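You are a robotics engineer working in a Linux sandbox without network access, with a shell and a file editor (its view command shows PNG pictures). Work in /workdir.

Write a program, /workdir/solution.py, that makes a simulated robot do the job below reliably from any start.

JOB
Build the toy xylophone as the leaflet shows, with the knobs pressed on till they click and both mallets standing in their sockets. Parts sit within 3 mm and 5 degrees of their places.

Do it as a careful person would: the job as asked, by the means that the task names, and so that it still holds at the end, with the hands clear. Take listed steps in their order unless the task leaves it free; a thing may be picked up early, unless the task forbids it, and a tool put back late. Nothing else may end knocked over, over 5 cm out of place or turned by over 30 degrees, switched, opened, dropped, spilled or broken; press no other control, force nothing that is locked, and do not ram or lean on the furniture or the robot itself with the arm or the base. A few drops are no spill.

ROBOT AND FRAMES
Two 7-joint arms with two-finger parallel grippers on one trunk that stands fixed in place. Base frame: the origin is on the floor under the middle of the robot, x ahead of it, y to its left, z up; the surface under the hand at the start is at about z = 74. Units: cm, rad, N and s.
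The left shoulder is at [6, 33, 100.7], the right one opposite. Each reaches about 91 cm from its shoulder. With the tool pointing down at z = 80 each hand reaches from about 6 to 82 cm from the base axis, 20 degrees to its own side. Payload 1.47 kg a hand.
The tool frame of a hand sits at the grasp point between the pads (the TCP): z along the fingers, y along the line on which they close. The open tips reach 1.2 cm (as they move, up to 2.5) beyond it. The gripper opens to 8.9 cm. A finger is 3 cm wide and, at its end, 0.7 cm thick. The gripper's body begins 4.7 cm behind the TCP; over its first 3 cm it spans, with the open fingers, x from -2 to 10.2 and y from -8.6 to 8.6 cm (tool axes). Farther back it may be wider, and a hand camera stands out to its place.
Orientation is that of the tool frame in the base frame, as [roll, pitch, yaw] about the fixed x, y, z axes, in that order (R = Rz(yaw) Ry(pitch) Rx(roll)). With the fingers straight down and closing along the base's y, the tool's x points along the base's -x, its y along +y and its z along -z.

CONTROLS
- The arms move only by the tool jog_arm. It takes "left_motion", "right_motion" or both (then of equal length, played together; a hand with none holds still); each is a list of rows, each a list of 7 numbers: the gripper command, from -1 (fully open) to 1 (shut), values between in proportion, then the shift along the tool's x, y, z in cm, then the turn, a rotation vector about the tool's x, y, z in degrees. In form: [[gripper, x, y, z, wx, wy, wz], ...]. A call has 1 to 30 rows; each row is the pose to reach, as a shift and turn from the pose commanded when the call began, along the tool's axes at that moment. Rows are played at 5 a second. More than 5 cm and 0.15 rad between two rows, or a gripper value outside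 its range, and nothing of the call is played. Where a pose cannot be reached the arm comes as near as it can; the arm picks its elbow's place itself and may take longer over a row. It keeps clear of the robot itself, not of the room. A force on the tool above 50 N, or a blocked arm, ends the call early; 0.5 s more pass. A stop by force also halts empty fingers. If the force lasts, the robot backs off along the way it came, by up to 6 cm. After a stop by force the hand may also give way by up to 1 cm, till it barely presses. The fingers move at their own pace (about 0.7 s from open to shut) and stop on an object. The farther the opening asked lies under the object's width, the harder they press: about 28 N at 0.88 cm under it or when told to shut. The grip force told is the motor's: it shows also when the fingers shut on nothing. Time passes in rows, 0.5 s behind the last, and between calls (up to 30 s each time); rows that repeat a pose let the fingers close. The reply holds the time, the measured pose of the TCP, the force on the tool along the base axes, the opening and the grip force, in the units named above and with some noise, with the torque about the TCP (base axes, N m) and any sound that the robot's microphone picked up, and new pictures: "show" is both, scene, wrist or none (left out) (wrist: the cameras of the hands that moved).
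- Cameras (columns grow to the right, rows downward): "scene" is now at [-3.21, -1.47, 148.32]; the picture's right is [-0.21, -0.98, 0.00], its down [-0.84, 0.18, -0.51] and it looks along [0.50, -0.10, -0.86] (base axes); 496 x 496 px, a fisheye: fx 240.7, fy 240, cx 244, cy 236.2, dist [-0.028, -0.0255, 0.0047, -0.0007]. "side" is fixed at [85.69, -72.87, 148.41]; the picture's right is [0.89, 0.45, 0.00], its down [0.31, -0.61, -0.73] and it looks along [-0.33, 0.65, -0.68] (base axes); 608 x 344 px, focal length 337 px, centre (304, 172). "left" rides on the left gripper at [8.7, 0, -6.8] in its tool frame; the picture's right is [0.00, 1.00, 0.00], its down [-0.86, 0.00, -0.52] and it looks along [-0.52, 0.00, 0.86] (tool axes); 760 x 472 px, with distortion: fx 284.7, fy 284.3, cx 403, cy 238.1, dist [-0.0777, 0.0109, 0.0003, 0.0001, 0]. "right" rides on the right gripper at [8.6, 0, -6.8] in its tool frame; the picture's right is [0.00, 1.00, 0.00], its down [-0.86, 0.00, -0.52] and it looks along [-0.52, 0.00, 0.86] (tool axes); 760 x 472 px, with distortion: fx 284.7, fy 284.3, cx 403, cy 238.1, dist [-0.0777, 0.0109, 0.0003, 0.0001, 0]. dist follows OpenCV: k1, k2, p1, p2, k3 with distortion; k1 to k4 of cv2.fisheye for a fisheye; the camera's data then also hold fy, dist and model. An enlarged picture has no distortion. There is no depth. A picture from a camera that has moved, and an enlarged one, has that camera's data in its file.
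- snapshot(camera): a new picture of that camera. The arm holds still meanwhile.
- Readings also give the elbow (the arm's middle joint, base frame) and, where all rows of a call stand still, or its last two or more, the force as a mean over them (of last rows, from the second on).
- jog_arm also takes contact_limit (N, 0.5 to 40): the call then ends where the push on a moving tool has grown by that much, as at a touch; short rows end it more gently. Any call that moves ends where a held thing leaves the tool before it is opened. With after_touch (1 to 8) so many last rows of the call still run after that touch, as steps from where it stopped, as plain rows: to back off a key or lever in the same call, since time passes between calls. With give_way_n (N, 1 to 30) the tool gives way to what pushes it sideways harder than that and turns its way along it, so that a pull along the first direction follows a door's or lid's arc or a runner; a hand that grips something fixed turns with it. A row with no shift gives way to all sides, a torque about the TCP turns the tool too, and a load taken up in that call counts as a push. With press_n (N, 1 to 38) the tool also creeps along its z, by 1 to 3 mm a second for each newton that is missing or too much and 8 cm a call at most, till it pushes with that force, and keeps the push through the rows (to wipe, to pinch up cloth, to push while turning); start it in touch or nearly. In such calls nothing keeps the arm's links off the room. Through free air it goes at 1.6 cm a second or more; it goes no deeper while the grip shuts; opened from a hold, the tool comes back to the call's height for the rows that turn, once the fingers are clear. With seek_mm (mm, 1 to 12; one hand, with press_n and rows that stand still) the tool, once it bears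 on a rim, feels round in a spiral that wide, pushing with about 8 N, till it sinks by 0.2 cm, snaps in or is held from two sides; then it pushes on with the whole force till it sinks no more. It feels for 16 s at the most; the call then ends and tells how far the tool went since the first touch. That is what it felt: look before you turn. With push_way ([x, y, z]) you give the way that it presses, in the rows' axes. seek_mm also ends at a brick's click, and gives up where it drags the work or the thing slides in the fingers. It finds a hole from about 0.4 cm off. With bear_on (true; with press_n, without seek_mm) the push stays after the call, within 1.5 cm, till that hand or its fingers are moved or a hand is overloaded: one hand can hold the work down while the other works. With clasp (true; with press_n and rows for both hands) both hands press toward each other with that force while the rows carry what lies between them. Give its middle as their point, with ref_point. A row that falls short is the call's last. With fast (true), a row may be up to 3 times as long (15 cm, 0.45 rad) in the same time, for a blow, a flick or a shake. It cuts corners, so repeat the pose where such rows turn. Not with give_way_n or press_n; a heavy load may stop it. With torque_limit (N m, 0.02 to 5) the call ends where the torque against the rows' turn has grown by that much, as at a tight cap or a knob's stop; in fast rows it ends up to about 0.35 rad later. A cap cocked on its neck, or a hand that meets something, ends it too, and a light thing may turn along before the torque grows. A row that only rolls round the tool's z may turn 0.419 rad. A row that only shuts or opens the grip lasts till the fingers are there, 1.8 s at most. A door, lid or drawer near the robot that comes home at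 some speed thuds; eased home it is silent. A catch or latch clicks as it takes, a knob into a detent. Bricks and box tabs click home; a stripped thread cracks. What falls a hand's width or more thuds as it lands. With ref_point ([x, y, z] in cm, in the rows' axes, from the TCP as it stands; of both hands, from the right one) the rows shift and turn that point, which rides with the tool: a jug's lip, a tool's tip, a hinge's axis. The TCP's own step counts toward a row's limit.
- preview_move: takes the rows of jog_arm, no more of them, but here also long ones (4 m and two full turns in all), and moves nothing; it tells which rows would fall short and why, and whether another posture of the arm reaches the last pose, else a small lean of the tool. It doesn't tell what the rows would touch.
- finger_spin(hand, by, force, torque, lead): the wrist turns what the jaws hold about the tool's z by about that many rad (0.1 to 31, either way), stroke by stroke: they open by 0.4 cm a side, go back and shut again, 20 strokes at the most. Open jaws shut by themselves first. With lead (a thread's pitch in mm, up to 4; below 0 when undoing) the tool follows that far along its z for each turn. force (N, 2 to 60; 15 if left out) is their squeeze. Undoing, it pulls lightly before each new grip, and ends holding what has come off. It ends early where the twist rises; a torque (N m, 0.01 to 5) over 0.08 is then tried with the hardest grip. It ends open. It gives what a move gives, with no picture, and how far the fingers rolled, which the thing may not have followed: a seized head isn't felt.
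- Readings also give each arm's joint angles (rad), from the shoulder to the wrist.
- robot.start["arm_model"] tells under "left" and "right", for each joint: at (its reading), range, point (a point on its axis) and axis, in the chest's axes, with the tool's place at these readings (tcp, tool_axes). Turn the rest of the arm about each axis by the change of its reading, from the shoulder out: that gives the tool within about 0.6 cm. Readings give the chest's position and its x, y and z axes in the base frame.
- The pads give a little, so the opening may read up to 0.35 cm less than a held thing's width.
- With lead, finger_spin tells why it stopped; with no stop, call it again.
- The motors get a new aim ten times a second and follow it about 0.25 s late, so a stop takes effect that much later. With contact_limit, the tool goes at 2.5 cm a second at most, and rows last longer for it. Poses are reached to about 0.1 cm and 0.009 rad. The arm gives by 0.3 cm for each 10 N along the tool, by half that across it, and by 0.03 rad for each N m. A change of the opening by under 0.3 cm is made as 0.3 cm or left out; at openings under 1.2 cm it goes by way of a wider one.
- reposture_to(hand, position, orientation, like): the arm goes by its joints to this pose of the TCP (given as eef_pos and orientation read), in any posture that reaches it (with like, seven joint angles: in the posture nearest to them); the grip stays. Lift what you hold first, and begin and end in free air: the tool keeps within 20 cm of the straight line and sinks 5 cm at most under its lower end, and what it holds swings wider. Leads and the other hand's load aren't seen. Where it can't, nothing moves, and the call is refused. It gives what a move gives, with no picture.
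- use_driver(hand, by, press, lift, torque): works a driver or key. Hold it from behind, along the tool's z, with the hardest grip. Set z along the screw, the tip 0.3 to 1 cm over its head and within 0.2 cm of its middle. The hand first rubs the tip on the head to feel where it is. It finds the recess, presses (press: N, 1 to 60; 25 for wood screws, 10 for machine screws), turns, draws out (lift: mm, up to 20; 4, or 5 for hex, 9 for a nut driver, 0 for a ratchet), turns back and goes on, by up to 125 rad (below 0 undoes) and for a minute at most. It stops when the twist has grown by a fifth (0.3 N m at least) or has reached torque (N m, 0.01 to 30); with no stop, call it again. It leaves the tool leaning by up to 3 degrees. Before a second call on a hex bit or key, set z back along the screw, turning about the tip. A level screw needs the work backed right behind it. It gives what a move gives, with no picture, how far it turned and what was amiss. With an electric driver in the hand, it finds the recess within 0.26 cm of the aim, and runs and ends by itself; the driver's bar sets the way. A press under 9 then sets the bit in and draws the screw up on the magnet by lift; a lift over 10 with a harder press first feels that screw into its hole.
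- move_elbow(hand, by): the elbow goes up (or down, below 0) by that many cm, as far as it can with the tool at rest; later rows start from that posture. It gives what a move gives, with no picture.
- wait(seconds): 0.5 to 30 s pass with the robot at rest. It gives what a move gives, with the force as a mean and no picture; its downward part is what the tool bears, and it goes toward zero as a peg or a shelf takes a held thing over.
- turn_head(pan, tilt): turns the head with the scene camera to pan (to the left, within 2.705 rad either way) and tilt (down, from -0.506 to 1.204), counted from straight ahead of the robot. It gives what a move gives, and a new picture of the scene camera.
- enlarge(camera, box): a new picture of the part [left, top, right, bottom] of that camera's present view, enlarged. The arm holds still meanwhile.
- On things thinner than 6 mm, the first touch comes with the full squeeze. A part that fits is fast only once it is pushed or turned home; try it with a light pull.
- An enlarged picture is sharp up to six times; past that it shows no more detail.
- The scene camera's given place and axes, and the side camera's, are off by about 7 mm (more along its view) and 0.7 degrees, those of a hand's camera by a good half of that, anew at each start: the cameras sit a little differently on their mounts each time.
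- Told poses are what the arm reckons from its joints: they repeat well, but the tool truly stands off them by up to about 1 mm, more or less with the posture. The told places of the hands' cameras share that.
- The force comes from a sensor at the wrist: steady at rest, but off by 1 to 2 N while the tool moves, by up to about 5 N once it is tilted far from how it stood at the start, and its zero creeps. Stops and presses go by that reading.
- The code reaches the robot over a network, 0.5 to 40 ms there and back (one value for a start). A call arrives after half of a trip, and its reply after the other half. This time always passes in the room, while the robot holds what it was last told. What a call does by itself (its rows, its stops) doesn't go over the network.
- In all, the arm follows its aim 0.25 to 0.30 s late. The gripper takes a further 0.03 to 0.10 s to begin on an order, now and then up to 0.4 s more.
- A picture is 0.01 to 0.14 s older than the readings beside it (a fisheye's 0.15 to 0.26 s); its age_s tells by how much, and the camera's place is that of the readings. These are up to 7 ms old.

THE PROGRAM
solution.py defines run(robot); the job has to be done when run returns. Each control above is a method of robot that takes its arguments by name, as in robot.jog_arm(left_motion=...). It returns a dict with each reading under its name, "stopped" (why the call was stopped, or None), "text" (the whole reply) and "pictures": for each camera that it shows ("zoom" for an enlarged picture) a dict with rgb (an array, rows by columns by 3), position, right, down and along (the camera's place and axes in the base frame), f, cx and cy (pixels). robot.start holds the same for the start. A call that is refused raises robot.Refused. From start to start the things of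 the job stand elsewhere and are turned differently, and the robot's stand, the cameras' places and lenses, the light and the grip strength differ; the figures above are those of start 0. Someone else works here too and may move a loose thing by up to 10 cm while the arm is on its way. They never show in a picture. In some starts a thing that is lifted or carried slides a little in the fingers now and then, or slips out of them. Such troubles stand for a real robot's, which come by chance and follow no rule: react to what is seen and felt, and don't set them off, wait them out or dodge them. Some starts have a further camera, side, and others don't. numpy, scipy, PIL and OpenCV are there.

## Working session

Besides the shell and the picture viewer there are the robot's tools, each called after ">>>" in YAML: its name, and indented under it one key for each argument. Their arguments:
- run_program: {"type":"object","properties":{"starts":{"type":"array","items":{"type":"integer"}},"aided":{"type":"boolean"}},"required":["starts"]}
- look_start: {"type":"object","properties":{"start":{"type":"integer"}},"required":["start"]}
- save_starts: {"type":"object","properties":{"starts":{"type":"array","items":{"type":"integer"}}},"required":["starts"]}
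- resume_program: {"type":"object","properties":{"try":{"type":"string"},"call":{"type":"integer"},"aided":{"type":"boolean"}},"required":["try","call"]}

Start 0 reads:
time_s: 0.0
left_eef_pos: [43.7, 15.25, 103.0]
left_orientation: [3.142, -0.001, -3.14]
left_contact_force: [0.0, 0.0, 0.0]
left_wrist_torque: [0.0, 0.0, 0.0]
left_finger_gap: 8.88
left_finger_force: 0.1
left_joint angles: [0.698, -0.213, -0.234, 2.079, -0.051, 1.272, -2.656]
left_elbow: [5.79, 34.7, 130.4]
right_eef_pos: [38.62, -25.55, 107.68]
right_orientation: [-3.14, 0.002, -3.14]
right_contact_force: [0.0, 0.0, 0.0]
right_wrist_torque: [0.0, 0.0, 0.0]
right_finger_gap: 8.88
right_finger_force: 0.0
right_joint angles: [1.3, -0.747, -0.724, 2.159, -0.468, 1.587, -2.428]
right_elbow: [4.8, -50.31, 124.91]
chest position: [0.01, -0.01, 100.69]
chest axes: [[1.0, 0.0004, 0.0], [-0.0004, 1.0, 0.0], [0.0, 0.0, 1.0]]
head pan, tilt: [-0.208, 1.038]
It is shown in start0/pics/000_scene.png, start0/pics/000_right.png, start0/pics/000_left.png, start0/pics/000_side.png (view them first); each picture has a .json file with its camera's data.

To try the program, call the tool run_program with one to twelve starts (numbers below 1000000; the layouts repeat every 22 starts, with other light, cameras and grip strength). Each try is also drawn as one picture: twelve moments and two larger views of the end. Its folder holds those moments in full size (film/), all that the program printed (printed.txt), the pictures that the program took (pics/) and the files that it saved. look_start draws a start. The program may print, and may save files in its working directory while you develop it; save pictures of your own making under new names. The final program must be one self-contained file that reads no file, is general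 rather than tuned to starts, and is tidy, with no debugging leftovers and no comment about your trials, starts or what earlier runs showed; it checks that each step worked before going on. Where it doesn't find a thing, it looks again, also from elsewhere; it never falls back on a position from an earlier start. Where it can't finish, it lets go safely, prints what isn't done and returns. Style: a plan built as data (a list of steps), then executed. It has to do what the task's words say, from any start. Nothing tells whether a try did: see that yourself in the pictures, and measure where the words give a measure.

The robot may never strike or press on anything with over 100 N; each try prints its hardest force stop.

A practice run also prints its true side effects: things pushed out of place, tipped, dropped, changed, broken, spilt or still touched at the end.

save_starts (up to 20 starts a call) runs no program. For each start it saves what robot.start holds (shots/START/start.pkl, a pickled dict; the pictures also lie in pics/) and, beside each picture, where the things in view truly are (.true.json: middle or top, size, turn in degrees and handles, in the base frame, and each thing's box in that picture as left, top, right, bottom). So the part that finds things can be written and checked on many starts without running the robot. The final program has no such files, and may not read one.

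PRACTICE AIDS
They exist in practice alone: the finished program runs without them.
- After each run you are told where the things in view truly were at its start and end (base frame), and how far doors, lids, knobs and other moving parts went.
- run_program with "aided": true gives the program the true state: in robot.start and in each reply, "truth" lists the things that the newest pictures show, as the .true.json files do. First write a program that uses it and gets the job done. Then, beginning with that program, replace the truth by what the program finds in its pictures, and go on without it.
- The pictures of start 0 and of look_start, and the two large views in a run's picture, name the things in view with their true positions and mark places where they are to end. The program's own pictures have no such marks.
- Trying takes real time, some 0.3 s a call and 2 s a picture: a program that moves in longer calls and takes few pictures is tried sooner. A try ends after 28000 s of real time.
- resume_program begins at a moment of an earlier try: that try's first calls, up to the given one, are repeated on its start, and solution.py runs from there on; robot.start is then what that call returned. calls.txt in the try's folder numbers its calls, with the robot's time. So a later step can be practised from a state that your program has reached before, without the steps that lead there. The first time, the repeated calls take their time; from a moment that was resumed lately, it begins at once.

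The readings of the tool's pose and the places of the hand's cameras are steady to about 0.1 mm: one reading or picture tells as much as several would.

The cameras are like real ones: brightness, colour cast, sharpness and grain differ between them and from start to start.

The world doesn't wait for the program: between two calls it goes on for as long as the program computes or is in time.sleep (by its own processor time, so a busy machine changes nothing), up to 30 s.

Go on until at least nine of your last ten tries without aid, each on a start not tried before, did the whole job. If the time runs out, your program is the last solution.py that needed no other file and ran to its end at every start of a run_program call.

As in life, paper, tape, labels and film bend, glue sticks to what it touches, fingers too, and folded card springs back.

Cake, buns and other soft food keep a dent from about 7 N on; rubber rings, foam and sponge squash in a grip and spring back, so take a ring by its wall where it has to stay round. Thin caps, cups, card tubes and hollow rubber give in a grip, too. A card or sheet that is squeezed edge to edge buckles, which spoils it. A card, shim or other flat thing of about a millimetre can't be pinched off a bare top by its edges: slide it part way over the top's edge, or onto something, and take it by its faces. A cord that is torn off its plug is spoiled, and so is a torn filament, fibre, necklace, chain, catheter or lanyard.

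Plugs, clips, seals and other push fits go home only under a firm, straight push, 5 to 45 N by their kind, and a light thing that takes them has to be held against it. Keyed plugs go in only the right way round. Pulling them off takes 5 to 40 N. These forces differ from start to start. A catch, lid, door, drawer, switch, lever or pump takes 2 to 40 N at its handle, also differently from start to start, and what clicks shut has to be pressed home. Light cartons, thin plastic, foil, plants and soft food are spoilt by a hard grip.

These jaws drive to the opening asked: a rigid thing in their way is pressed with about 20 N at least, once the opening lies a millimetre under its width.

```bash
cd /workdir; ls -laR . | head -60; cat start0/pics/*.json | head -200; nproc; free -g; python3 -V
```

```text
.:
total 16
drwxr-xr-x  4 agent agent 4096 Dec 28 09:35 .
drwxr-xr-x 22 root  root  4096 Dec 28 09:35 ..
drwxr-xr-x  2 agent agent 4096 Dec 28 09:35 pics
drwxr-xr-x  3 agent agent 4096 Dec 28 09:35 start0

./pics:
total 8
drwxr-xr-x 2 agent agent 4096 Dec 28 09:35 .
drwxr-xr-x 4 agent agent 4096 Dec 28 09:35 ..

./start0:
total 12
drwxr-xr-x 3 agent agent 4096 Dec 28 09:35 .
drwxr-xr-x 4 agent agent 4096 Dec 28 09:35 ..
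drwxr-xr-x 2 agent agent 4096 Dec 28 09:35 pics

./start0/pics:
total 1664
drwxr-xr-x 2 agent agent   4096 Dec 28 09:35 .
drwxr-xr-x 3 agent agent   4096 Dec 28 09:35 ..
-rw-r--r-- 1 agent agent    273 Jan  1  1970 000_left.json
-rw-r--r-- 1 agent agent 472581 Jan  1  1970 000_left.png
-rw-r--r-- 1 agent agent    271 Jan  1  1970 000_right.json
-rw-r--r-- 1 agent agent 528713 Jan  1  1970 000_right.png
-rw-r--r-- 1 agent agent    273 Jan  1  1970 000_scene.json
-rw-r--r-- 1 agent agent 326132 Jan  1  1970 000_scene.png
-rw-r--r-- 1 agent agent    193 Jan  1  1970 000_side.json
-rw-r--r-- 1 agent agent 343638 Jan  1  1970 000_side.png
{"position": [35.11, 15.24, 109.79], "right": [-0.0004, 1.0, -0.0007], "down": [0.8576, 0.0007, 0.5143], "along": [0.5143, -0.0004, -0.8576], "f": 284.7, "cx": 403.0, "cy": 238.1, "fy": 284.3, "dist": [-0.0777, 0.0109, 0.0003, 0.0001, 0], "model": "radial", "age_s": 0.018}{"position": [30.04, -25.6, 114.32], "right": [-0.0001, 1.0, -0.0023], "down": [0.856, 0.0013, 0.5169], "along": [0.5169, -0.0018, -0.856], "f": 284.7, "cx": 403.0, "cy": 238.1, "fy": 284.3, "dist": [-0.0777, 0.0109, 0.0003, 0.0001, 0], "model": "radial", "age_s": 0.025}{"position": [-3.21, -1.47, 148.32], "right": [-0.2062, -0.9785, 0.0], "down": [-0.843, 0.1777, -0.5077], "along": [0.4968, -0.1047, -0.8616], "f": 240.7, "cx": 244.0, "cy": 236.2, "fy": 240.0, "dist": [-0.028, -0.0255, 0.0047, -0.0007], "model": "fisheye", "age_s": 0.219}{"position": [85.69, -72.87, 148.41], "right": [0.8939, 0.4483, 0.0], "down": [0.3067, -0.6114, -0.7295], "along": [-0.327, 0.652, -0.684], "f": 337.2, "cx": 304.0, "cy": 172.0, "age_s": 0.024}2
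               total        used        free      shared  buff/cache   available
Mem:               3           0           3           0           0           3
Swap:              0           0           0
Python 3.13.15
```

View /workdir/start0/pics/000_scene.png

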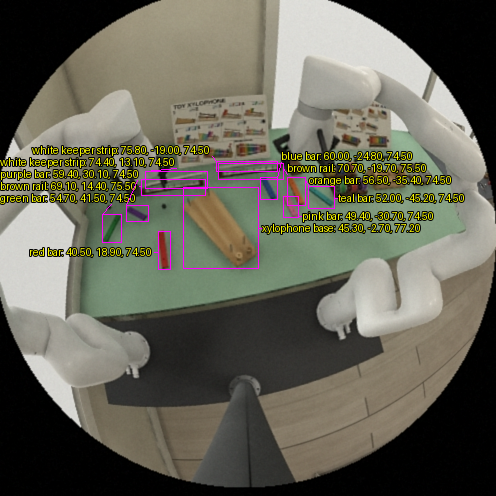

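View /workdir/start0/pics/000_right.png

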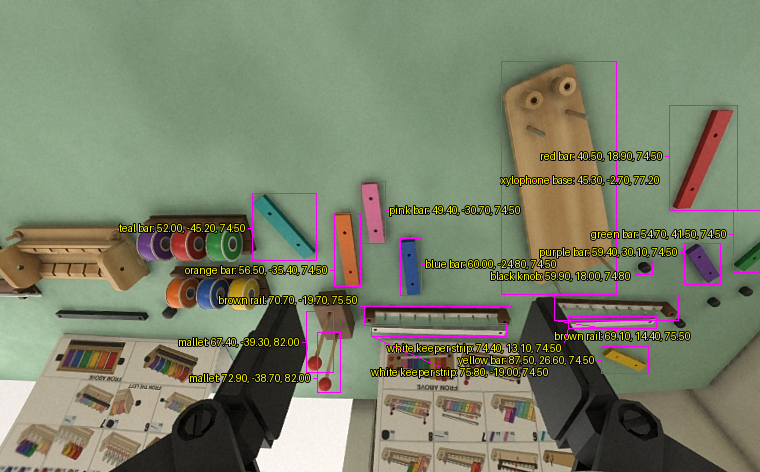

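View /workdir/start0/pics/000_left.png

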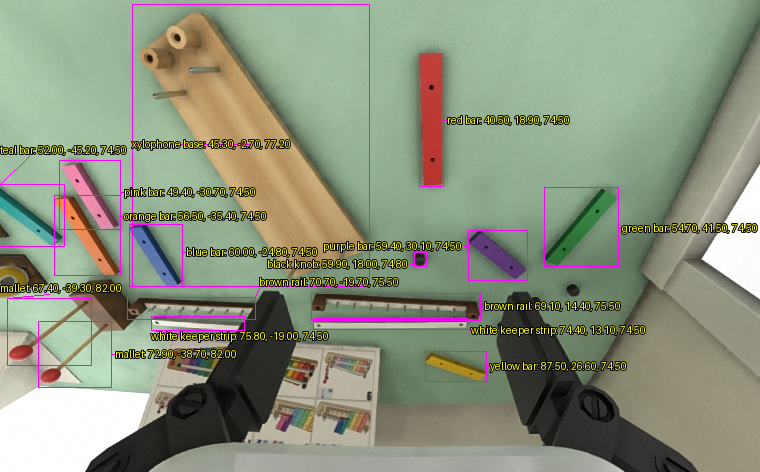

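View /workdir/start0/pics/000_side.png

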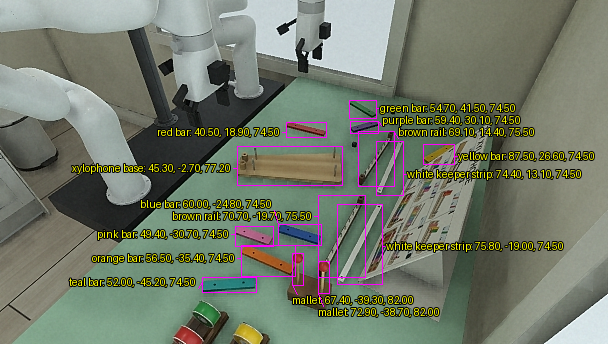

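>>> save_starts:
  starts: [0,1,2,3,4,5,6,7,8,9,10,11,12,13,14,15,16,17,18,19]

```text
shots/0: start.pkl, pics/000_scene.true.json, pics/000_right.true.json, pics/000_left.true.json, pics/000_side.true.json
shots/1: start.pkl, pics/000_scene.true.json, pics/000_right.true.json, pics/000_left.true.json, pics/000_side.true.json
shots/2: start.pkl, pics/000_scene.true.json, pics/000_right.true.json, pics/000_left.true.json, pics/000_side.true.json
shots/3: start.pkl, pics/000_scene.true.json, pics/000_right.true.json, pics/000_left.true.json, pics/000_side.true.json
shots/4: start.pkl, pics/000_scene.true.json, pics/000_right.true.json, pics/000_left.true.json, pics/000_side.true.json
shots/5: start.pkl, pics/000_scene.true.json, pics/000_right.true.json, pics/000_left.true.json, pics/000_side.true.json
shots/6: start.pkl, pics/000_scene.true.json, pics/000_right.true.json, pics/000_left.true.json, pics/000_side.true.json
shots/7: start.pkl, pics/000_scene.true.json, pics/000_right.true.json, pics/000_left.true.json, pics/000_side.true.json
shots/8: start.pkl, pics/000_scene.true.json, pics/000_right.true.json, pics/000_left.true.json, pics/000_side.true.json
shots/9: start.pkl, pics/000_scene.true.json, pics/000_right.true.json, pics/000_left.true.json, pics/000_side.true.json
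shots/10: start.pkl, pics/000_scene.true.json, pics/000_right.true.json, pics/000_left.true.json, pics/000_side.true.json
shots/11: start.pkl, pics/000_scene.true.json, pics/000_right.true.json, pics/000_left.true.json, pics/000_side.true.json
shots/12: start.pkl, pics/000_scene.true.json, pics/000_right.true.json, pics/000_left.true.json, pics/000_side.true.json
shots/13: start.pkl, pics/000_scene.true.json, pics/000_right.true.json, pics/000_left.true.json, pics/000_side.true.json
shots/14: start.pkl, pics/000_scene.true.json, pics/000_right.true.json, pics/000_left.true.json, pics/000_side.true.json
shots/15: start.pkl, pics/000_scene.true.json, pics/000_right.true.json, pics/000_left.true.json, pics/000_side.true.json
shots/16: start.pkl, pics/000_scene.true.json, pics/000_right.true.json, pics/000_left.true.json, pics/000_side.true.json
shots/17: start.pkl, pics/000_scene.true.json, pics/000_right.true.json, pics/000_left.true.json, pics/000_side.true.json
shots/18: start.pkl, pics/000_scene.true.json, pics/000_right.true.json, pics/000_left.true.json, pics/000_side.true.json
shots/19: start.pkl, pics/000_scene.true.json, pics/000_right.true.json, pics/000_left.true.json, pics/000_side.true.json
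```

>>> save_starts:
  starts: [20,21]

```text
shots/20: start.pkl, pics/000_scene.true.json, pics/000_right.true.json, pics/000_left.true.json, pics/000_side.true.json
shots/21: start.pkl, pics/000_scene.true.json, pics/000_right.true.json, pics/000_left.true.json, pics/000_side.true.json
```

```bash
cd /workdir; ls shots/0 shots/0/pics; cat shots/0/pics/000_right.true.json; echo; cat shots/0/pics/000_left.true.json; echo; python3 -c "
import pickle
s=pickle.load(open('shots/0/start.pkl','rb'))
for k,v in s.items():
    if k=='pictures':
        for c,p in v.items(): print(c,{a:(b if a!='rgb' else b.shape) for a,b in p.items()})
    else: print(k,':',v)
"; pip list 2>/dev/null
```

```text
shots/0:
pics
start.pkl

shots/0/pics:
000_left.json
000_left.png
000_left.true.json
000_right.json
000_right.png
000_right.true.json
000_scene.json
000_scene.png
000_scene.true.json
000_side.json
000_side.png
000_side.true.json
{"time_s": 0.0, "things": [{"name": "xylophone base", "centre": [45.3, -2.7, 77.2], "size": [33.4, 13.8, 6.5], "yaw": -156.0, "tilt": 0, "foot_top_z": [74.0, 80.5], "box": [501, 61, 616, 294]}, {"name": "brown rail", "centre": [69.1, 14.4, 75.5], "size": [27.7, 1.4, 2.9], "yaw": -94.0, "tilt": 0, "foot_top_z": [74.0, 76.9], "box": [554, 295, 678, 320]}, {"name": "brown rail", "centre": [70.7, -19.7, 75.5], "size": [27.7, 1.4, 2.9], "yaw": -91.0, "tilt": 0, "foot_top_z": [74.0, 76.9], "box": [364, 306, 511, 325]}, {"name": "red bar", "centre": [40.5, 18.9, 74.5], "size": [2.4, 15.0, 1.0], "yaw": -86.0, "tilt": 0, "foot_top_z": [74.0, 75.0], "box": [669, 105, 737, 210]}, {"name": "orange bar", "centre": [56.5, -35.4, 74.5], "size": [2.4, 14.3, 1.0], "yaw": -89.0, "tilt": 0, "foot_top_z": [74.0, 75.0], "box": [334, 213, 360, 286]}, {"name": "yellow bar", "centre":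 [87.5, 26.6, 74.5], "size": [2.4, 13.6, 1.0], "yaw": -29.0, "tilt": 0, "foot_top_z": [74.0, 75.0], "box": [601, 346, 648, 373]}, {"name": "green bar", "centre": [54.7, 41.5, 74.5], "size": [2.4, 12.9, 1.0], "yaw": 65.0, "tilt": 0, "foot_top_z": [74.0, 75.0], "box": [733, 210, 811, 272]}, {"name": "teal bar", "centre": [52.0, -45.2, 74.5], "size": [2.4, 12.2, 1.0], "yaw": -59.0, "tilt": 0, "foot_top_z": [74.0, 75.0], "box": [252, 193, 316, 260]}, {"name": "blue bar", "centre": [60.0, -24.8, 74.5], "size": [2.4, 11.5, 1.0], "yaw": -84.0, "tilt": 0, "foot_top_z": [74.0, 75.0], "box": [400, 238, 421, 295]}, {"name": "purple bar", "centre": [59.4, 30.1, 74.5], "size": [2.4, 10.8, 1.0], "yaw": 141.0, "tilt": 0, "foot_top_z": [74.0, 75.0], "box": [684, 243, 720, 284]}, {"name": "pink bar", "centre": [49.4, -30.7, 74.5], "size": [2.4, 10.1, 1.0], "yaw": -86.0, "tilt": 0, "foot_top_z": [74.0, 75.0], "box": [361, 181, 385, 243]}, {"name": "white keeper strip", "centre": [74.4, 13.1, 74.5], "size": [27.7, 1.4, 1.0], "yaw": -89.0, "tilt": 0, "foot_top_z": [74.0, 75.0], "box": [568, 316, 656, 328]}, {"name": "white keeper strip", "centre": [75.8, -19.0, 74.5], "size": [27.7, 1.4, 1.0], "yaw": -93.0, "tilt": 0, "foot_top_z": [74.0, 75.0], "box": [371, 323, 506, 336]}, {"name": "mallet", "centre": [67.4, -39.3, 82.0], "size": [2.2, 2.2, 15.0], "yaw": 97.0, "tilt": 0, "foot_top_z": [74.5, 89.5], "box": [306, 311, 333, 372]}, {"name": "mallet", "centre": [72.9, -38.7, 82.0], "size": [2.2, 2.2, 15.0], "yaw": 97.0, "tilt": 0, "foot_top_z": [74.5, 89.5], "box": [317, 332, 340, 392]}, {"name": "black knob", "centre": [59.9, 18.0, 74.8], "size": [1.8, 1.8, 1.7], "yaw": 140.0, "tilt": 0, "foot_top_z": [74.0, 75.7], "box": [637, 261, 652, 274]}]}
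{"time_s": 0.0, "things": [{"name": "xylophone base", "centre": [45.3, -2.7, 77.2], "size": [33.4, 13.8, 6.5], "yaw": -156.0, "tilt": 0, "foot_top_z": [74.0, 80.5], "box": [132, 4, 369, 286]}, {"name": "brown rail", "centre": [69.1, 14.4, 75.5], "size": [27.7, 1.4, 2.9], "yaw": -94.0, "tilt": 0, "foot_top_z": [74.0, 76.9], "box": [311, 293, 480, 320]}, {"name": "brown rail", "centre": [70.7, -19.7, 75.5], "size": [27.7, 1.4, 2.9], "yaw": -91.0, "tilt": 0, "foot_top_z": [74.0, 76.9], "box": [127, 297, 255, 319]}, {"name": "red bar", "centre": [40.5, 18.9, 74.5], "size": [2.4, 15.0, 1.0], "yaw": -86.0, "tilt": 0, "foot_top_z": [74.0, 75.0], "box": [419, 53, 443, 186]}, {"name": "orange bar", "centre": [56.5, -35.4, 74.5], "size": [2.4, 14.3, 1.0], "yaw": -89.0, "tilt": 0, "foot_top_z": [74.0, 75.0], "box": [54, 195, 120, 275]}, {"name": "yellow bar", "centre": [87.5, 26.6, 74.5], "size": [2.4, 13.6, 1.0], "yaw": -29.0, "tilt": 0, "foot_top_z": [74.0, 75.0], "box": [425, 351, 486, 381]}, {"name": "green bar", "centre": [54.7, 41.5, 74.5], "size": [2.4, 12.9, 1.0], "yaw": 65.0, "tilt": 0, "foot_top_z": [74.0, 75.0], "box": [544, 187, 618, 266]}, {"name": "teal bar", "centre": [52.0, -45.2, 74.5], "size": [2.4, 12.2, 1.0], "yaw": -59.0, "tilt": 0, "foot_top_z": [74.0, 75.0], "box": [-5, 184, 64, 246]}, {"name": "blue bar", "centre": [60.0, -24.8, 74.5], "size": [2.4, 11.5, 1.0], "yaw": -84.0, "tilt": 0, "foot_top_z": [74.0, 75.0], "box": [129, 224, 182, 286]}, {"name": "purple bar", "centre": [59.4, 30.1, 74.5], "size": [2.4, 10.8, 1.0], "yaw": 141.0, "tilt": 0, "foot_top_z": [74.0, 75.0], "box": [468, 230, 527, 280]}, {"name": "pink bar", "centre": [49.4, -30.7, 74.5], "size": [2.4, 10.1, 1.0], "yaw": -86.0, "tilt": 0, "foot_top_z": [74.0, 75.0], "box": [59, 160, 120, 229]},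 {"name": "white keeper strip", "centre": [74.4, 13.1, 74.5], "size": [27.7, 1.4, 1.0], "yaw": -89.0, "tilt": 0, "foot_top_z": [74.0, 75.0], "box": [313, 318, 467, 329]}, {"name": "white keeper strip", "centre": [75.8, -19.0, 74.5], "size": [27.7, 1.4, 1.0], "yaw": -93.0, "tilt": 0, "foot_top_z": [74.0, 75.0], "box": [151, 316, 244, 330]}, {"name": "mallet", "centre": [67.4, -39.3, 82.0], "size": [2.2, 2.2, 15.0], "yaw": 97.0, "tilt": 0, "foot_top_z": [74.5, 89.5], "box": [7, 298, 91, 365]}, {"name": "mallet", "centre": [72.9, -38.7, 82.0], "size": [2.2, 2.2, 15.0], "yaw": 97.0, "tilt": 0, "foot_top_z": [74.5, 89.5], "box": [38, 321, 111, 387]}, {"name": "black knob", "centre": [59.9, 18.0, 74.8], "size": [1.8, 1.8, 1.7], "yaw": 140.0, "tilt": 0, "foot_top_z": [74.0, 75.7], "box": [414, 252, 426, 266]}]}
stopped : None
text : time_s: 0.0
left_eef_pos: [43.7, 15.25, 103.0]
left_orientation: [3.142, -0.001, -3.14]
left_contact_force: [0.0, 0.0, 0.0]
left_wrist_torque: [0.0, 0.0, 0.0]
left_finger_gap: 8.88
left_finger_force: 0.1
left_joint angles: [0.698, -0.213, -0.234, 2.079, -0.051, 1.272, -2.656]
left_elbow: [5.79, 34.7, 130.4]
right_eef_pos: [38.62, -25.55, 107.68]
right_orientation: [-3.14, 0.002, -3.14]
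right_contact_force: [0.0, 0.0, 0.0]
right_wrist_torque: [0.0, 0.0, 0.0]
right_finger_gap: 8.88
right_finger_force: 0.0
right_joint angles: [1.3, -0.747, -0.724, 2.159, -0.468, 1.587, -2.428]
right_elbow: [4.8, -50.31, 124.91]
chest position: [0.01, -0.01, 100.69]
chest axes: [[1.0, 0.0004, 0.0], [-0.0004, 1.0, 0.0], [0.0, 0.0, 1.0]]
head pan, tilt: [-0.208, 1.038]
time_s : 0.0
left_eef_pos : [43.7, 15.25, 103.0]
left_orientation : [3.142, -0.001, -3.14]
left_contact_force : [0.0, 0.0, 0.0]
left_wrist_torque : [0.0, 0.0, 0.0]
left_finger_gap : 8.88
left_finger_force : 0.1
left_joint angles : [0.698, -0.213, -0.234, 2.079, -0.051, 1.272, -2.656]
left_elbow : [5.79, 34.7, 130.4]
right_eef_pos : [38.62, -25.55, 107.68]
right_orientation : [-3.14, 0.002, -3.14]
right_contact_force : [0.0, 0.0, 0.0]
right_wrist_torque : [0.0, 0.0, 0.0]
right_finger_gap : 8.88
right_finger_force : 0.0
right_joint angles : [1.3, -0.747, -0.724, 2.159, -0.468, 1.587, -2.428]
right_elbow : [4.8, -50.31, 124.91]
chest position : [0.01, -0.01, 100.69]
chest axes : [[1.0, 0.0004, 0.0], [-0.0004, 1.0, 0.0], [0.0, 0.0, 1.0]]
head pan, tilt : [-0.208, 1.038]
scene {'position': array([ -3.21,  -1.47, 148.32]), 'right': array([-0.2062, -0.9785,  0.    ]), 'down': array([-0.843 ,  0.1777, -0.5077]), 'along': array([ 0.4968, -0.1047, -0.8616]), 'f': 240.7, 'cx': 244.0, 'cy': 236.2, 'fy': 240.0, 'dist': array([-0.028 , -0.0255,  0.0047, -0.0007]), 'model': 'fisheye', 'age_s': 0.219, 'rgb': (496, 496, 3)}
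right {'position': array([ 30.04, -25.6 , 114.32]), 'right': array([-1.0e-04,  1.0e+00, -2.3e-03]), 'down': array([0.856 , 0.0013, 0.5169]), 'along': array([ 0.5169, -0.0018, -0.856 ]), 'f': 284.7, 'cx': 403.0, 'cy': 238.1, 'fy': 284.3, 'dist': array([-0.0777,  0.0109,  0.0003,  0.0001,  0.    ]), 'model': 'radial', 'age_s': 0.025, 'rgb': (472, 760, 3)}
left {'position': array([ 35.11,  15.24, 109.79]), 'right': array([-4.e-04,  1.e+00, -7.e-04]), 'down': array([8.576e-01, 7.000e-04, 5.143e-01]), 'along': array([ 5.143e-01, -4.000e-04, -8.576e-01]), 'f': 284.7, 'cx': 403.0, 'cy': 238.1, 'fy': 284.3, 'dist': array([-0.0777,  0.0109,  0.0003,  0.0001,  0.    ]), 'model': 'radial', 'age_s': 0.018, 'rgb': (472, 760, 3)}
side {'position': array([ 85.69, -72.87, 148.41]), 'right': array([0.8939, 0.4483, 0.    ]), 'down': array([ 0.3067, -0.6114, -0.7295]), 'along': array([-0.327,  0.652, -0.684]), 'f': 337.2, 'cx': 304.0, 'cy': 172.0, 'age_s': 0.024, 'rgb': (344, 608, 3)}
arm_model : {'left': {'at': [0.69761, -0.21363, -0.23353, 2.07956, -0.05079, 1.272, -2.65569], 'range': [[-3.05433, 3.05433], [-2.02458, 2.05949], [-3.05433, 3.05433], [-0.05236, 3.15905], [-3.05433, 3.05433], [-1.65806, 3.10669], [-3.05433, 3.05433]], 'point': [[6.0, 33.0, 0.0], [6.0, 33.0, 0.0], [1.24, 36.99, 28.63], [5.84, 34.72, 29.72], [37.01, 18.76, 26.98], [37.01, 18.76, 26.98], [43.72, 15.23, 17.27]], 'axis': [[0.0, 0.0, -1.0], [0.6424, 0.7663, 0.0], [0.1625, -0.1362, -0.9773], [0.4517, 0.8908, -0.0491], [-0.8453, 0.4449, 0.2958], [0.4656, 0.885, -0.0006], [0.0015, -0.0001, 1.0]], 'slides': [False, False, False, False, False, False, False], 'tcp': [43.7, 15.23, 2.29], 'tool_axes': [[-1.0, -0.0016, 0.0015], [-0.0016, 1.0, 0.0001], [-0.0015, 0.0001, -1.0]]}, 'right': {'at': [1.29957, -0.7463, -0.72379,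 2.15897, -0.46845, 1.5865, -2.42705], 'range': [[-3.05433, 3.05433], [-2.02458, 2.05949], [-3.05433, 3.05433], [-0.05236, 3.15905], [-3.05433, 3.05433], [-1.65806, 3.10669], [-3.05433, 3.05433]], 'point': [[6.0, -33.0, 0.0], [6.0, -33.0, 0.0], [0.67, -52.17, 21.51], [4.79, -50.31, 24.18], [32.84, -30.54, 31.64], [32.84, -30.54, 31.64], [38.58, -25.56, 21.95]], 'axis': [[0.0, 0.0, 1.0], [-0.9635, 0.2679, 0.0], [-0.1819, -0.6541, 0.7342], [-0.5916, 0.6692, 0.4496], [0.7543, 0.6563, 0.0158], [-0.6564, 0.7544, -0.0021], [0.0014, -0.0015, -1.0]], 'slides': [False, False, False, False, False, False, False], 'tcp': [38.6, -25.58, 6.97], 'tool_axes': [[-1.0, -0.0014, -0.0014], [-0.0014, 1.0, -0.0015], [0.0014, -0.0015, -1.0]]}}
```

```bash
cd /workdir; python3 -c "
import importlib
for m in ['numpy','scipy','cv2','PIL','matplotlib','torch','skimage','numba','sklearn']:
    try:
        print(m, importlib.import_module(m).__version__)
    except Exception as e: print(m,'no')
"
mkdir -p dev; cat > dev/sheet.py <<'E'
import pickle,numpy as np,cv2,sys
ims=[]
for i in range(22):
    s=pickle.load(open(f'shots/{i}/start.pkl','rb'))
    im=s['pictures']['scene']['rgb']
    im=im[60:330].copy()
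    cv2.putText(im,str(i),(5,30),0,1,(255,255,0),2)
    ims.append(im)
ims+= [ims[0]*0]*2
for k in range(2):
    rows=[np.hstack(ims[k*12+r*3:k*12+r*3+3]) for r in range(4)]
    cv2.imwrite(f'dev/sheet{k}.png',np.vstack(rows)[:,:,::-1])
E
python3 dev/sheet.py
python3 - <<'E'
import json,glob,pickle
for i in range(22):
    s=pickle.load(open(f'shots/{i}/start.pkl','rb'))
    print('==',i,list(s['pictures']),s['left_eef_pos'],s['right_eef_pos'],s['chest position'],s['head pan, tilt'])
    T={}
    for f in glob.glob(f'shots/{i}/pics/*.true.json'):
        for t in json.load(open(f))['things']:
            T[(t['name'],tuple(t['centre']))]=t
    for k in sorted(T): 
        t=T[k]
        if i<6: print('  ',t['name'],t['centre'],t['size'],t['yaw'],t['tilt'],{a:b for a,b in t.items() if a not in('name','centre','size','yaw','tilt','box','foot_top_z')})
E
```

```text
numpy 2.3.5
scipy 1.16.1
cv2 4.12.0
PIL 12.3.0
matplotlib no
torch no
skimage no
numba no
sklearn no
== 0 ['scene', 'right', 'left', 'side'] [43.7, 15.25, 103.0] [38.62, -25.55, 107.68] [0.01, -0.01, 100.69] [-0.208, 1.038]
   black knob [59.9, 18.0, 74.8] [1.8, 1.8, 1.7] 140.0 0 {}
   blue bar [60.0, -24.8, 74.5] [2.4, 11.5, 1.0] -84.0 0 {}
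   brown rail [69.1, 14.4, 75.5] [27.7, 1.4, 2.9] -94.0 0 {}
   brown rail [70.7, -19.7, 75.5] [27.7, 1.4, 2.9] -91.0 0 {}
   green bar [54.7, 41.5, 74.5] [2.4, 12.9, 1.0] 65.0 0 {}
   mallet [67.4, -39.3, 82.0] [2.2, 2.2, 15.0] 97.0 0 {}
   mallet [72.9, -38.7, 82.0] [2.2, 2.2, 15.0] 97.0 0 {}
   orange bar [56.5, -35.4, 74.5] [2.4, 14.3, 1.0] -89.0 0 {}
   pink bar [49.4, -30.7, 74.5] [2.4, 10.1, 1.0] -86.0 0 {}
   purple bar [59.4, 30.1, 74.5] [2.4, 10.8, 1.0] 141.0 0 {}
   red bar [40.5, 18.9, 74.5] [2.4, 15.0, 1.0] -86.0 0 {}
   teal bar [52.0, -45.2, 74.5] [2.4, 12.2, 1.0] -59.0 0 {}
   white keeper strip [74.4, 13.1, 74.5] [27.7, 1.4, 1.0] -89.0 0 {}
   white keeper strip [75.8, -19.0, 74.5] [27.7, 1.4, 1.0] -93.0 0 {}
   xylophone base [45.3, -2.7, 77.2] [33.4, 13.8, 6.5] -156.0 0 {}
   yellow bar [87.5, 26.6, 74.5] [2.4, 13.6, 1.0] -29.0 0 {}
== 1 ['scene', 'right', 'left', 'side'] [43.57, 15.59, 105.23] [47.53, -33.46, 100.46] [0.0, -0.0, 100.7] [0.017, 0.88]
   black knob [66.0, 42.8, 74.8] [1.8, 1.8, 1.7] 113.0 0 {}
   blue bar [48.3, -25.6, 74.5] [2.4, 11.5, 1.0] -98.0 0 {}
   brown rail [66.6, -13.2, 75.5] [27.7, 1.4, 2.9] -89.0 0 {}
   brown rail [70.1, 17.4, 75.5] [27.7, 1.4, 2.9] -87.0 0 {}
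   green bar [57.7, 17.1, 74.5] [2.4, 12.9, 1.0] -95.0 0 {}
   mallet [72.0, -40.3, 82.0] [2.2, 2.2, 15.0] 84.0 0 {}
   mallet [77.6, -40.9, 82.0] [2.2, 2.2, 15.0] 84.0 0 {}
   orange bar [44.0, -32.5, 74.5] [2.4, 14.3, 1.0] -97.0 0 {}
   pink bar [83.2, -26.2, 74.5] [2.4, 10.1, 1.0] 91.0 0 {}
   purple bar [49.3, 32.0, 74.5] [2.4, 10.8, 1.0] -101.0 0 {}
   red bar [53.7, 23.0, 74.5] [2.4, 15.0, 1.0] -93.0 0 {}
   teal bar [54.7, -42.6, 74.5] [2.4, 12.2, 1.0] 71.0 0 {}
   white keeper strip [72.2, -18.8, 74.5] [27.7, 1.4, 1.0] -85.0 0 {}
   white keeper strip [77.6, 8.1, 74.5] [27.7, 1.4, 1.0] -89.0 0 {}
   xylophone base [55.8, -3.6, 77.2] [33.4, 13.8, 6.5] -93.0 0 {}
   yellow bar [51.3, 46.1, 74.5] [2.4, 13.6, 1.0] 116.0 0 {}
== 2 ['scene', 'right', 'left', 'side'] [44.99, 10.83, 99.77] [41.85, -19.77, 105.99] [-0.01, 0.01, 100.71] [0.288, 0.946]
   black knob [71.5, 42.4, 74.8] [1.8, 1.8, 1.7] -63.0 0 {}
   blue bar [40.5, -16.8, 74.5] [2.4, 11.5, 1.0] -121.0 0 {}
   brown rail [53.5, 37.3, 75.5] [27.7, 1.4, 2.9] 15.0 0 {}
   brown rail [68.9, -20.0, 75.5] [27.7, 1.4, 2.9] -92.0 0 {}
   green bar [54.5, 16.6, 74.5] [2.4, 12.9, 1.0] -85.0 0 {}
   mallet [69.4, -39.1, 82.0] [2.2, 2.2, 15.0] 94.0 0 {}
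   mallet [75.0, -38.6, 82.0] [2.2, 2.2, 15.0] 94.0 0 {}
   orange bar [60.9, -32.9, 74.5] [2.4, 14.3, 1.0] 0.0 0 {}
   pink bar [89.7, -42.6, 74.5] [2.4, 10.1, 1.0] 99.0 0 {}
   purple bar [64.7, 22.2, 74.5] [2.4, 10.8, 1.0] 1.0 0 {}
   red bar [47.5, 23.1, 74.5] [2.4, 15.0, 1.0] -84.0 0 {}
   teal bar [42.2, -42.6, 74.5] [2.4, 12.2, 1.0] 64.0 0 {}
   white keeper strip [73.9, 11.6, 74.5] [27.7, 1.4, 1.0] -89.0 0 {}
   white keeper strip [74.0, -19.7, 74.5] [27.7, 1.4, 1.0] -87.0 0 {}
   xylophone base [57.7, -4.0, 77.2] [33.4, 13.8, 6.5] -86.0 0 {}
   yellow bar [50.6, 29.3, 74.5] [2.4, 13.6, 1.0] 97.0 0 {}
== 3 ['scene', 'right', 'left', 'side'] [26.83, 53.71, 103.39] [44.23, -13.62, 104.21] [-0.0, 0.0, 100.71] [-0.11, 0.881]
   black knob [67.6, 40.2, 74.8] [1.8, 1.8, 1.7] 31.0 0 {}
   blue bar [40.4, -9.2, 74.5] [2.4, 11.5, 1.0] -59.0 0 {}
   brown rail [69.7, 23.0, 75.5] [27.7, 1.4, 2.9] -89.0 0 {}
   brown rail [70.7, -7.7, 75.5] [27.7, 1.4, 2.9] -91.0 0 {}
   green bar [83.7, 37.3, 74.5] [2.4, 12.9, 1.0] -141.0 0 {}
   mallet [67.6, -27.6, 82.0] [2.2, 2.2, 15.0] 78.0 0 {}
   mallet [73.1, -28.7, 82.0] [2.2, 2.2, 15.0] 78.0 0 {}
   orange bar [45.7, -28.3, 74.5] [2.4, 14.3, 1.0] -76.0 0 {}
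   pink bar [74.7, -39.3, 74.5] [2.4, 10.1, 1.0] -138.0 0 {}
   purple bar [52.6, 41.3, 74.5] [2.4, 10.8, 1.0] 80.0 0 {}
   red bar [52.8, 33.6, 74.5] [2.4, 15.0, 1.0] -90.0 0 {}
   teal bar [36.7, -34.9, 74.5] [2.4, 12.2, 1.0] 89.0 0 {}
   white keeper strip [73.5, 24.0, 74.5] [27.7, 1.4, 1.0] -92.0 0 {}
   white keeper strip [74.9, -5.4, 74.5] [27.7, 1.4, 1.0] -85.0 0 {}
   xylophone base [57.7, 10.3, 77.2] [33.4, 13.8, 6.5] -83.0 0 {}
   yellow bar [73.6, 56.4, 74.5] [2.4, 13.6, 1.0] -91.0 0 {}
== 4 ['scene', 'right', 'left', 'side'] [44.91, 11.18, 99.61] [43.09, -27.27, 102.55] [0.03, 0.0, 100.72] [0.272, 0.744]
   black knob [89.9, 28.3, 74.8] [1.8, 1.8, 1.7] 87.0 0 {}
   blue bar [56.5, -18.4, 74.5] [2.4, 11.5, 1.0] -91.0 0 {}
   brown rail [68.4, -16.4, 75.5] [27.7, 1.4, 2.9] -98.0 0 {}
   brown rail [69.2, 18.1, 75.5] [27.7, 1.4, 2.9] -86.0 0 {}
   green bar [52.6, 22.3, 74.5] [2.4, 12.9, 1.0] 80.0 0 {}
   mallet [78.1, -32.1, 82.0] [2.2, 2.2, 15.0] 94.0 0 {}
   mallet [83.7, -31.8, 82.0] [2.2, 2.2, 15.0] 94.0 0 {}
   orange bar [49.9, -34.7, 74.5] [2.4, 14.3, 1.0] -111.0 0 {}
   pink bar [51.0, -26.9, 74.5] [2.4, 10.1, 1.0] -93.0 0 {}
   purple bar [83.2, 46.0, 74.5] [2.4, 10.8, 1.0] 71.0 0 {}
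   red bar [57.0, 28.8, 74.5] [2.4, 15.0, 1.0] -93.0 0 {}
   teal bar [65.0, -37.8, 74.5] [2.4, 12.2, 1.0] -110.0 0 {}
   white keeper strip [74.2, -13.0, 74.5] [27.7, 1.4, 1.0] -86.0 0 {}
   white keeper strip [74.5, 22.9, 74.5] [27.7, 1.4, 1.0] -86.0 0 {}
   xylophone base [56.7, 1.4, 77.2] [33.4, 13.8, 6.5] -89.0 0 {}
   yellow bar [54.4, 49.1, 74.5] [2.4, 13.6, 1.0] 141.0 0 {}
== 5 ['scene', 'right', 'left', 'side'] [44.77, 11.72, 103.29] [60.58, -26.69, 98.81] [0.02, -0.01, 100.69] [-0.014, 0.642]
   black knob [85.8, 38.4, 74.8] [1.8, 1.8, 1.7] 138.0 0 {}
   blue bar [56.6, -18.2, 74.5] [2.4, 11.5, 1.0] -89.0 0 {}
   brown rail [69.4, -15.5, 75.5] [27.7, 1.4, 2.9] -90.0 0 {}
   brown rail [70.4, 18.7, 75.5] [27.7, 1.4, 2.9] -92.0 0 {}
   green bar [55.1, 21.2, 74.5] [2.4, 12.9, 1.0] -107.0 0 {}
   mallet [59.2, -37.4, 82.0] [2.2, 2.2, 15.0] 66.0 0 {}
   mallet [64.4, -39.7, 82.0] [2.2, 2.2, 15.0] 66.0 0 {}
   orange bar [83.5, -32.9, 74.5] [2.4, 14.3, 1.0] 46.0 0 {}
   pink bar [58.2, -29.6, 74.5] [2.4, 10.1, 1.0] 115.0 0 {}
   purple bar [49.3, 48.3, 74.5] [2.4, 10.8, 1.0] 75.0 0 {}
   red bar [56.6, 29.9, 74.5] [2.4, 15.0, 1.0] -87.0 0 {}
   teal bar [40.8, -26.6, 74.5] [2.4, 12.2, 1.0] 38.0 0 {}
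   white keeper strip [74.3, -10.5, 74.5] [27.7, 1.4, 1.0] -90.0 0 {}
   white keeper strip [76.4, 22.1, 74.5] [27.7, 1.4, 1.0] -91.0 0 {}
   xylophone base [46.2, 1.0, 77.2] [33.4, 13.8, 6.5] -33.0 0 {}
   yellow bar [50.4, 39.3, 74.5] [2.4, 13.6, 1.0] -97.0 0 {}
== 6 ['scene', 'right', 'left', 'side'] [38.09, 8.94, 107.98] [48.66, -42.47, 105.16] [-0.01, 0.0, 100.71] [-0.208, 1.033]
== 7 ['scene', 'right', 'left', 'side'] [38.9, 5.06, 105.96] [40.0, -35.08, 107.41] [-0.02, -0.0, 100.69] [0.264, 0.935]
== 8 ['scene', 'right', 'left', 'side'] [47.82, 17.31, 98.69] [56.23, -29.92, 102.14] [0.01, 0.01, 100.68] [-0.052, 0.963]
== 9 ['scene', 'right', 'left', 'side'] [51.64, 8.63, 104.99] [52.31, -30.75, 98.99] [-0.01, -0.0, 100.69] [0.079, 0.761]
== 10 ['scene', 'right', 'left', 'side'] [42.03, 19.32, 102.86] [41.92, -19.41, 104.18] [0.02, 0.01, 100.72] [-0.014, 0.927]
== 11 ['scene', 'right', 'left', 'side'] [42.38, 18.54, 103.07] [43.33, -16.37, 105.68] [0.01, -0.0, 100.7] [0.18, 0.923]
== 12 ['scene', 'right', 'left', 'side'] [38.33, 7.93, 106.33] [56.41, -29.21, 101.65] [-0.02, 0.01, 100.71] [-0.209, 1.201]
== 13 ['scene', 'right', 'left', 'side'] [43.69, 15.26, 105.5] [59.01, -27.65, 98.04] [-0.01, 0.02, 100.71] [-0.305, 1.201]
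== 14 ['scene', 'right', 'left', 'side'] [42.96, 17.27, 102.73] [45.53, -21.71, 99.65] [0.0, -0.01, 100.7] [-0.059, 0.948]
== 15 ['scene', 'right', 'left', 'side'] [45.23, 9.75, 101.56] [38.69, -25.48, 105.68] [-0.01, -0.0, 100.69] [-0.168, 0.867]
== 16 ['scene', 'right', 'left', 'side'] [43.44, 15.92, 106.95] [40.75, -21.92, 108.95] [-0.01, 0.01, 100.7] [0.019, 1.019]
== 17 ['scene', 'right', 'left', 'side'] [44.78, 11.82, 99.34] [39.51, -24.08, 108.29] [0.0, 0.01, 100.7] [-0.105, 0.873]
== 18 ['scene', 'right', 'left', 'side'] [46.16, 4.08, 100.5] [42.83, -31.88, 104.36] [-0.02, 0.01, 100.7] [-0.267, 1.194]
== 19 ['scene', 'right', 'left', 'side'] [45.85, 6.02, 99.97] [37.66, -26.9, 108.97] [-0.01, 0.01, 100.71] [0.377, 0.707]
== 20 ['scene', 'right', 'left', 'side'] [45.92, 5.73, 100.03] [43.55, -35.83, 101.46] [0.01, -0.01, 100.72] [-0.178, 0.93]
== 21 ['scene', 'right', 'left', 'side'] [46.25, 0.27, 104.69] [48.34, -45.07, 106.28] [-0.01, 0.01, 100.71] [0.14, 0.759]
```

View /workdir/dev/sheet0.png

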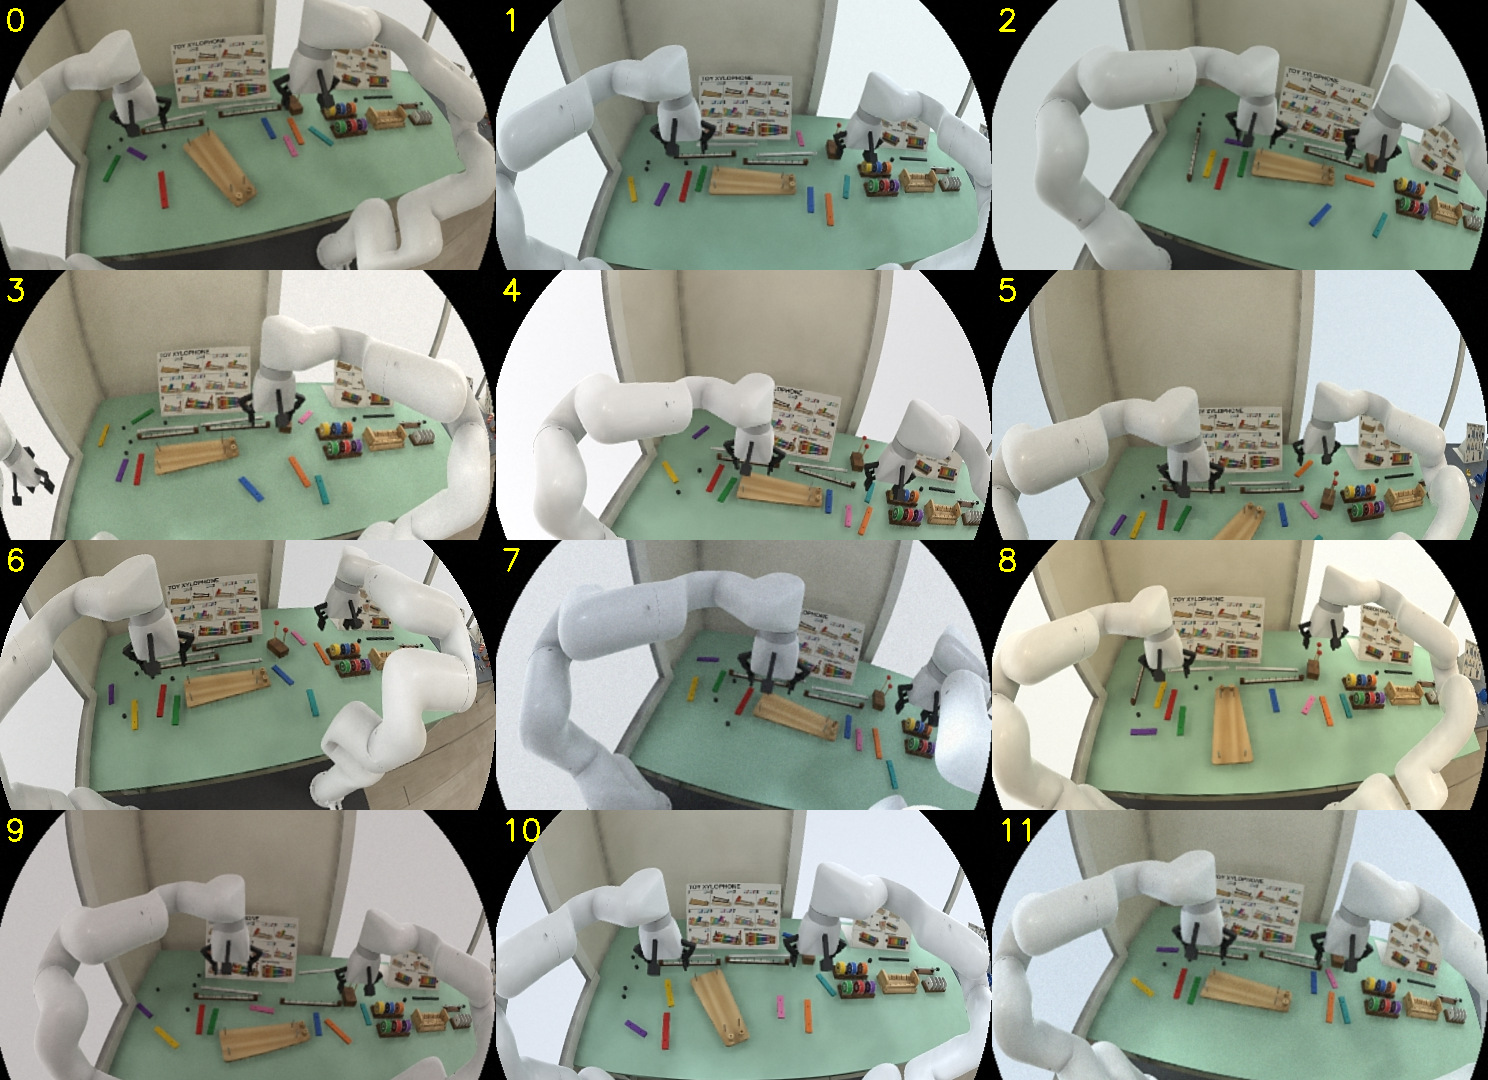

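View /workdir/dev/sheet1.png

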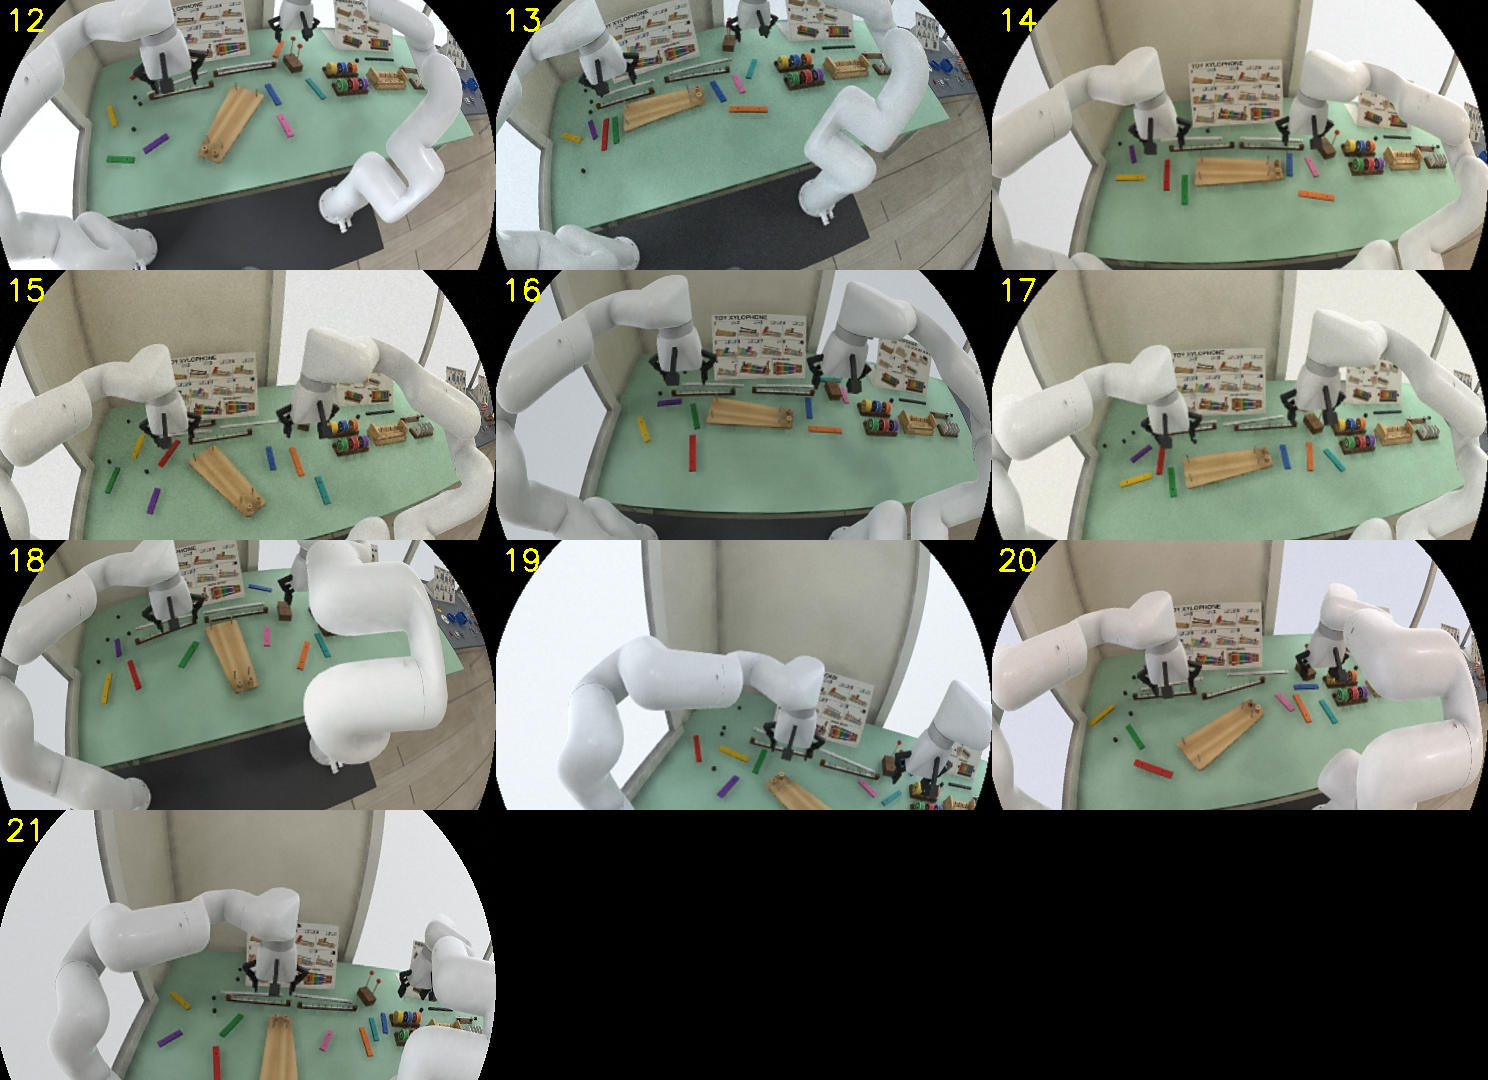

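```bash
cd /workdir; cat > dev/lib0.py <<'E'
import numpy as np, cv2, pickle, time
from scipy.spatial.transform import Rotation as Rot
def down(yaw):
    # tool x along heading yaw+180
    return Rot.from_euler('xyz',[np.pi,0,np.pi+np.radians(yaw)]).as_matrix()
class Arm:
    def __init__(s,robot,name,st):
        s.r=robot;s.n=name;s.st=st;s.g=-1
    def pose(s):
        d=s.st['last']
        return np.array(d[s.n+'_eef_pos']),Rot.from_euler('xyz',d[s.n+'_orientation']).as_matrix()
    def go(s,p,R=None,g=None,step=4,**kw):
        p0,R0=s.pose()
        if R is None:R=R0
        if g is not None:s.g=g
        d=R0.T@(np.array(p,float)-p0); w=Rot.from_matrix(R0.T@R).as_rotvec()
        n=int(max(1,np.ceil(np.linalg.norm(d)/step),np.ceil(np.linalg.norm(w)/0.14)))
        rows=[[s.g,*(d*k/n),*np.degrees(w*k/n)] for k in range(1,n+1)]
        o=s.r.jog_arm(**{s.n+'_motion':rows},**kw)
        s.st['last']=o
        return o
E
cat dev/lib0.py > solution.py; cat >> solution.py <<'E'
def run(robot):
    st={'last':robot.start}
    L=Arm(robot,'left',st);R=Arm(robot,'right',st)
    o=R.go([40,-40,105],down(0));print(o['text'])
    Rt=down(0)@Rot.from_euler('y',-25,degrees=True).as_matrix()
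    print(Rt)
    o=L.go([62,-2,104],down(0)@Rot.from_euler('y',-25,degrees=True).as_matrix(),show='wrist');print(o['text'])
    print({k:(v if k not in('pictures','text') else None) for k,v in o.items()})
    for b in ([250,100,560,330],[250,100,405,215],[405,100,560,215],[250,215,405,330],[405,215,560,330]):
        o=robot.enlarge(camera='left',box=b); print(o['text']); print({a:(b if a!='rgb' else b.shape) for a,b in o['pictures']['zoom'].items()})
    L.go([45,-3,92],down(0),show='wrist')
    L.go([66,14,88],down(0),show='wrist')
    L.go([66,14,88],down(90),show='wrist')
    R.go([62,-38,98],down(0),show='wrist')
E
```

```text
(no output)
```

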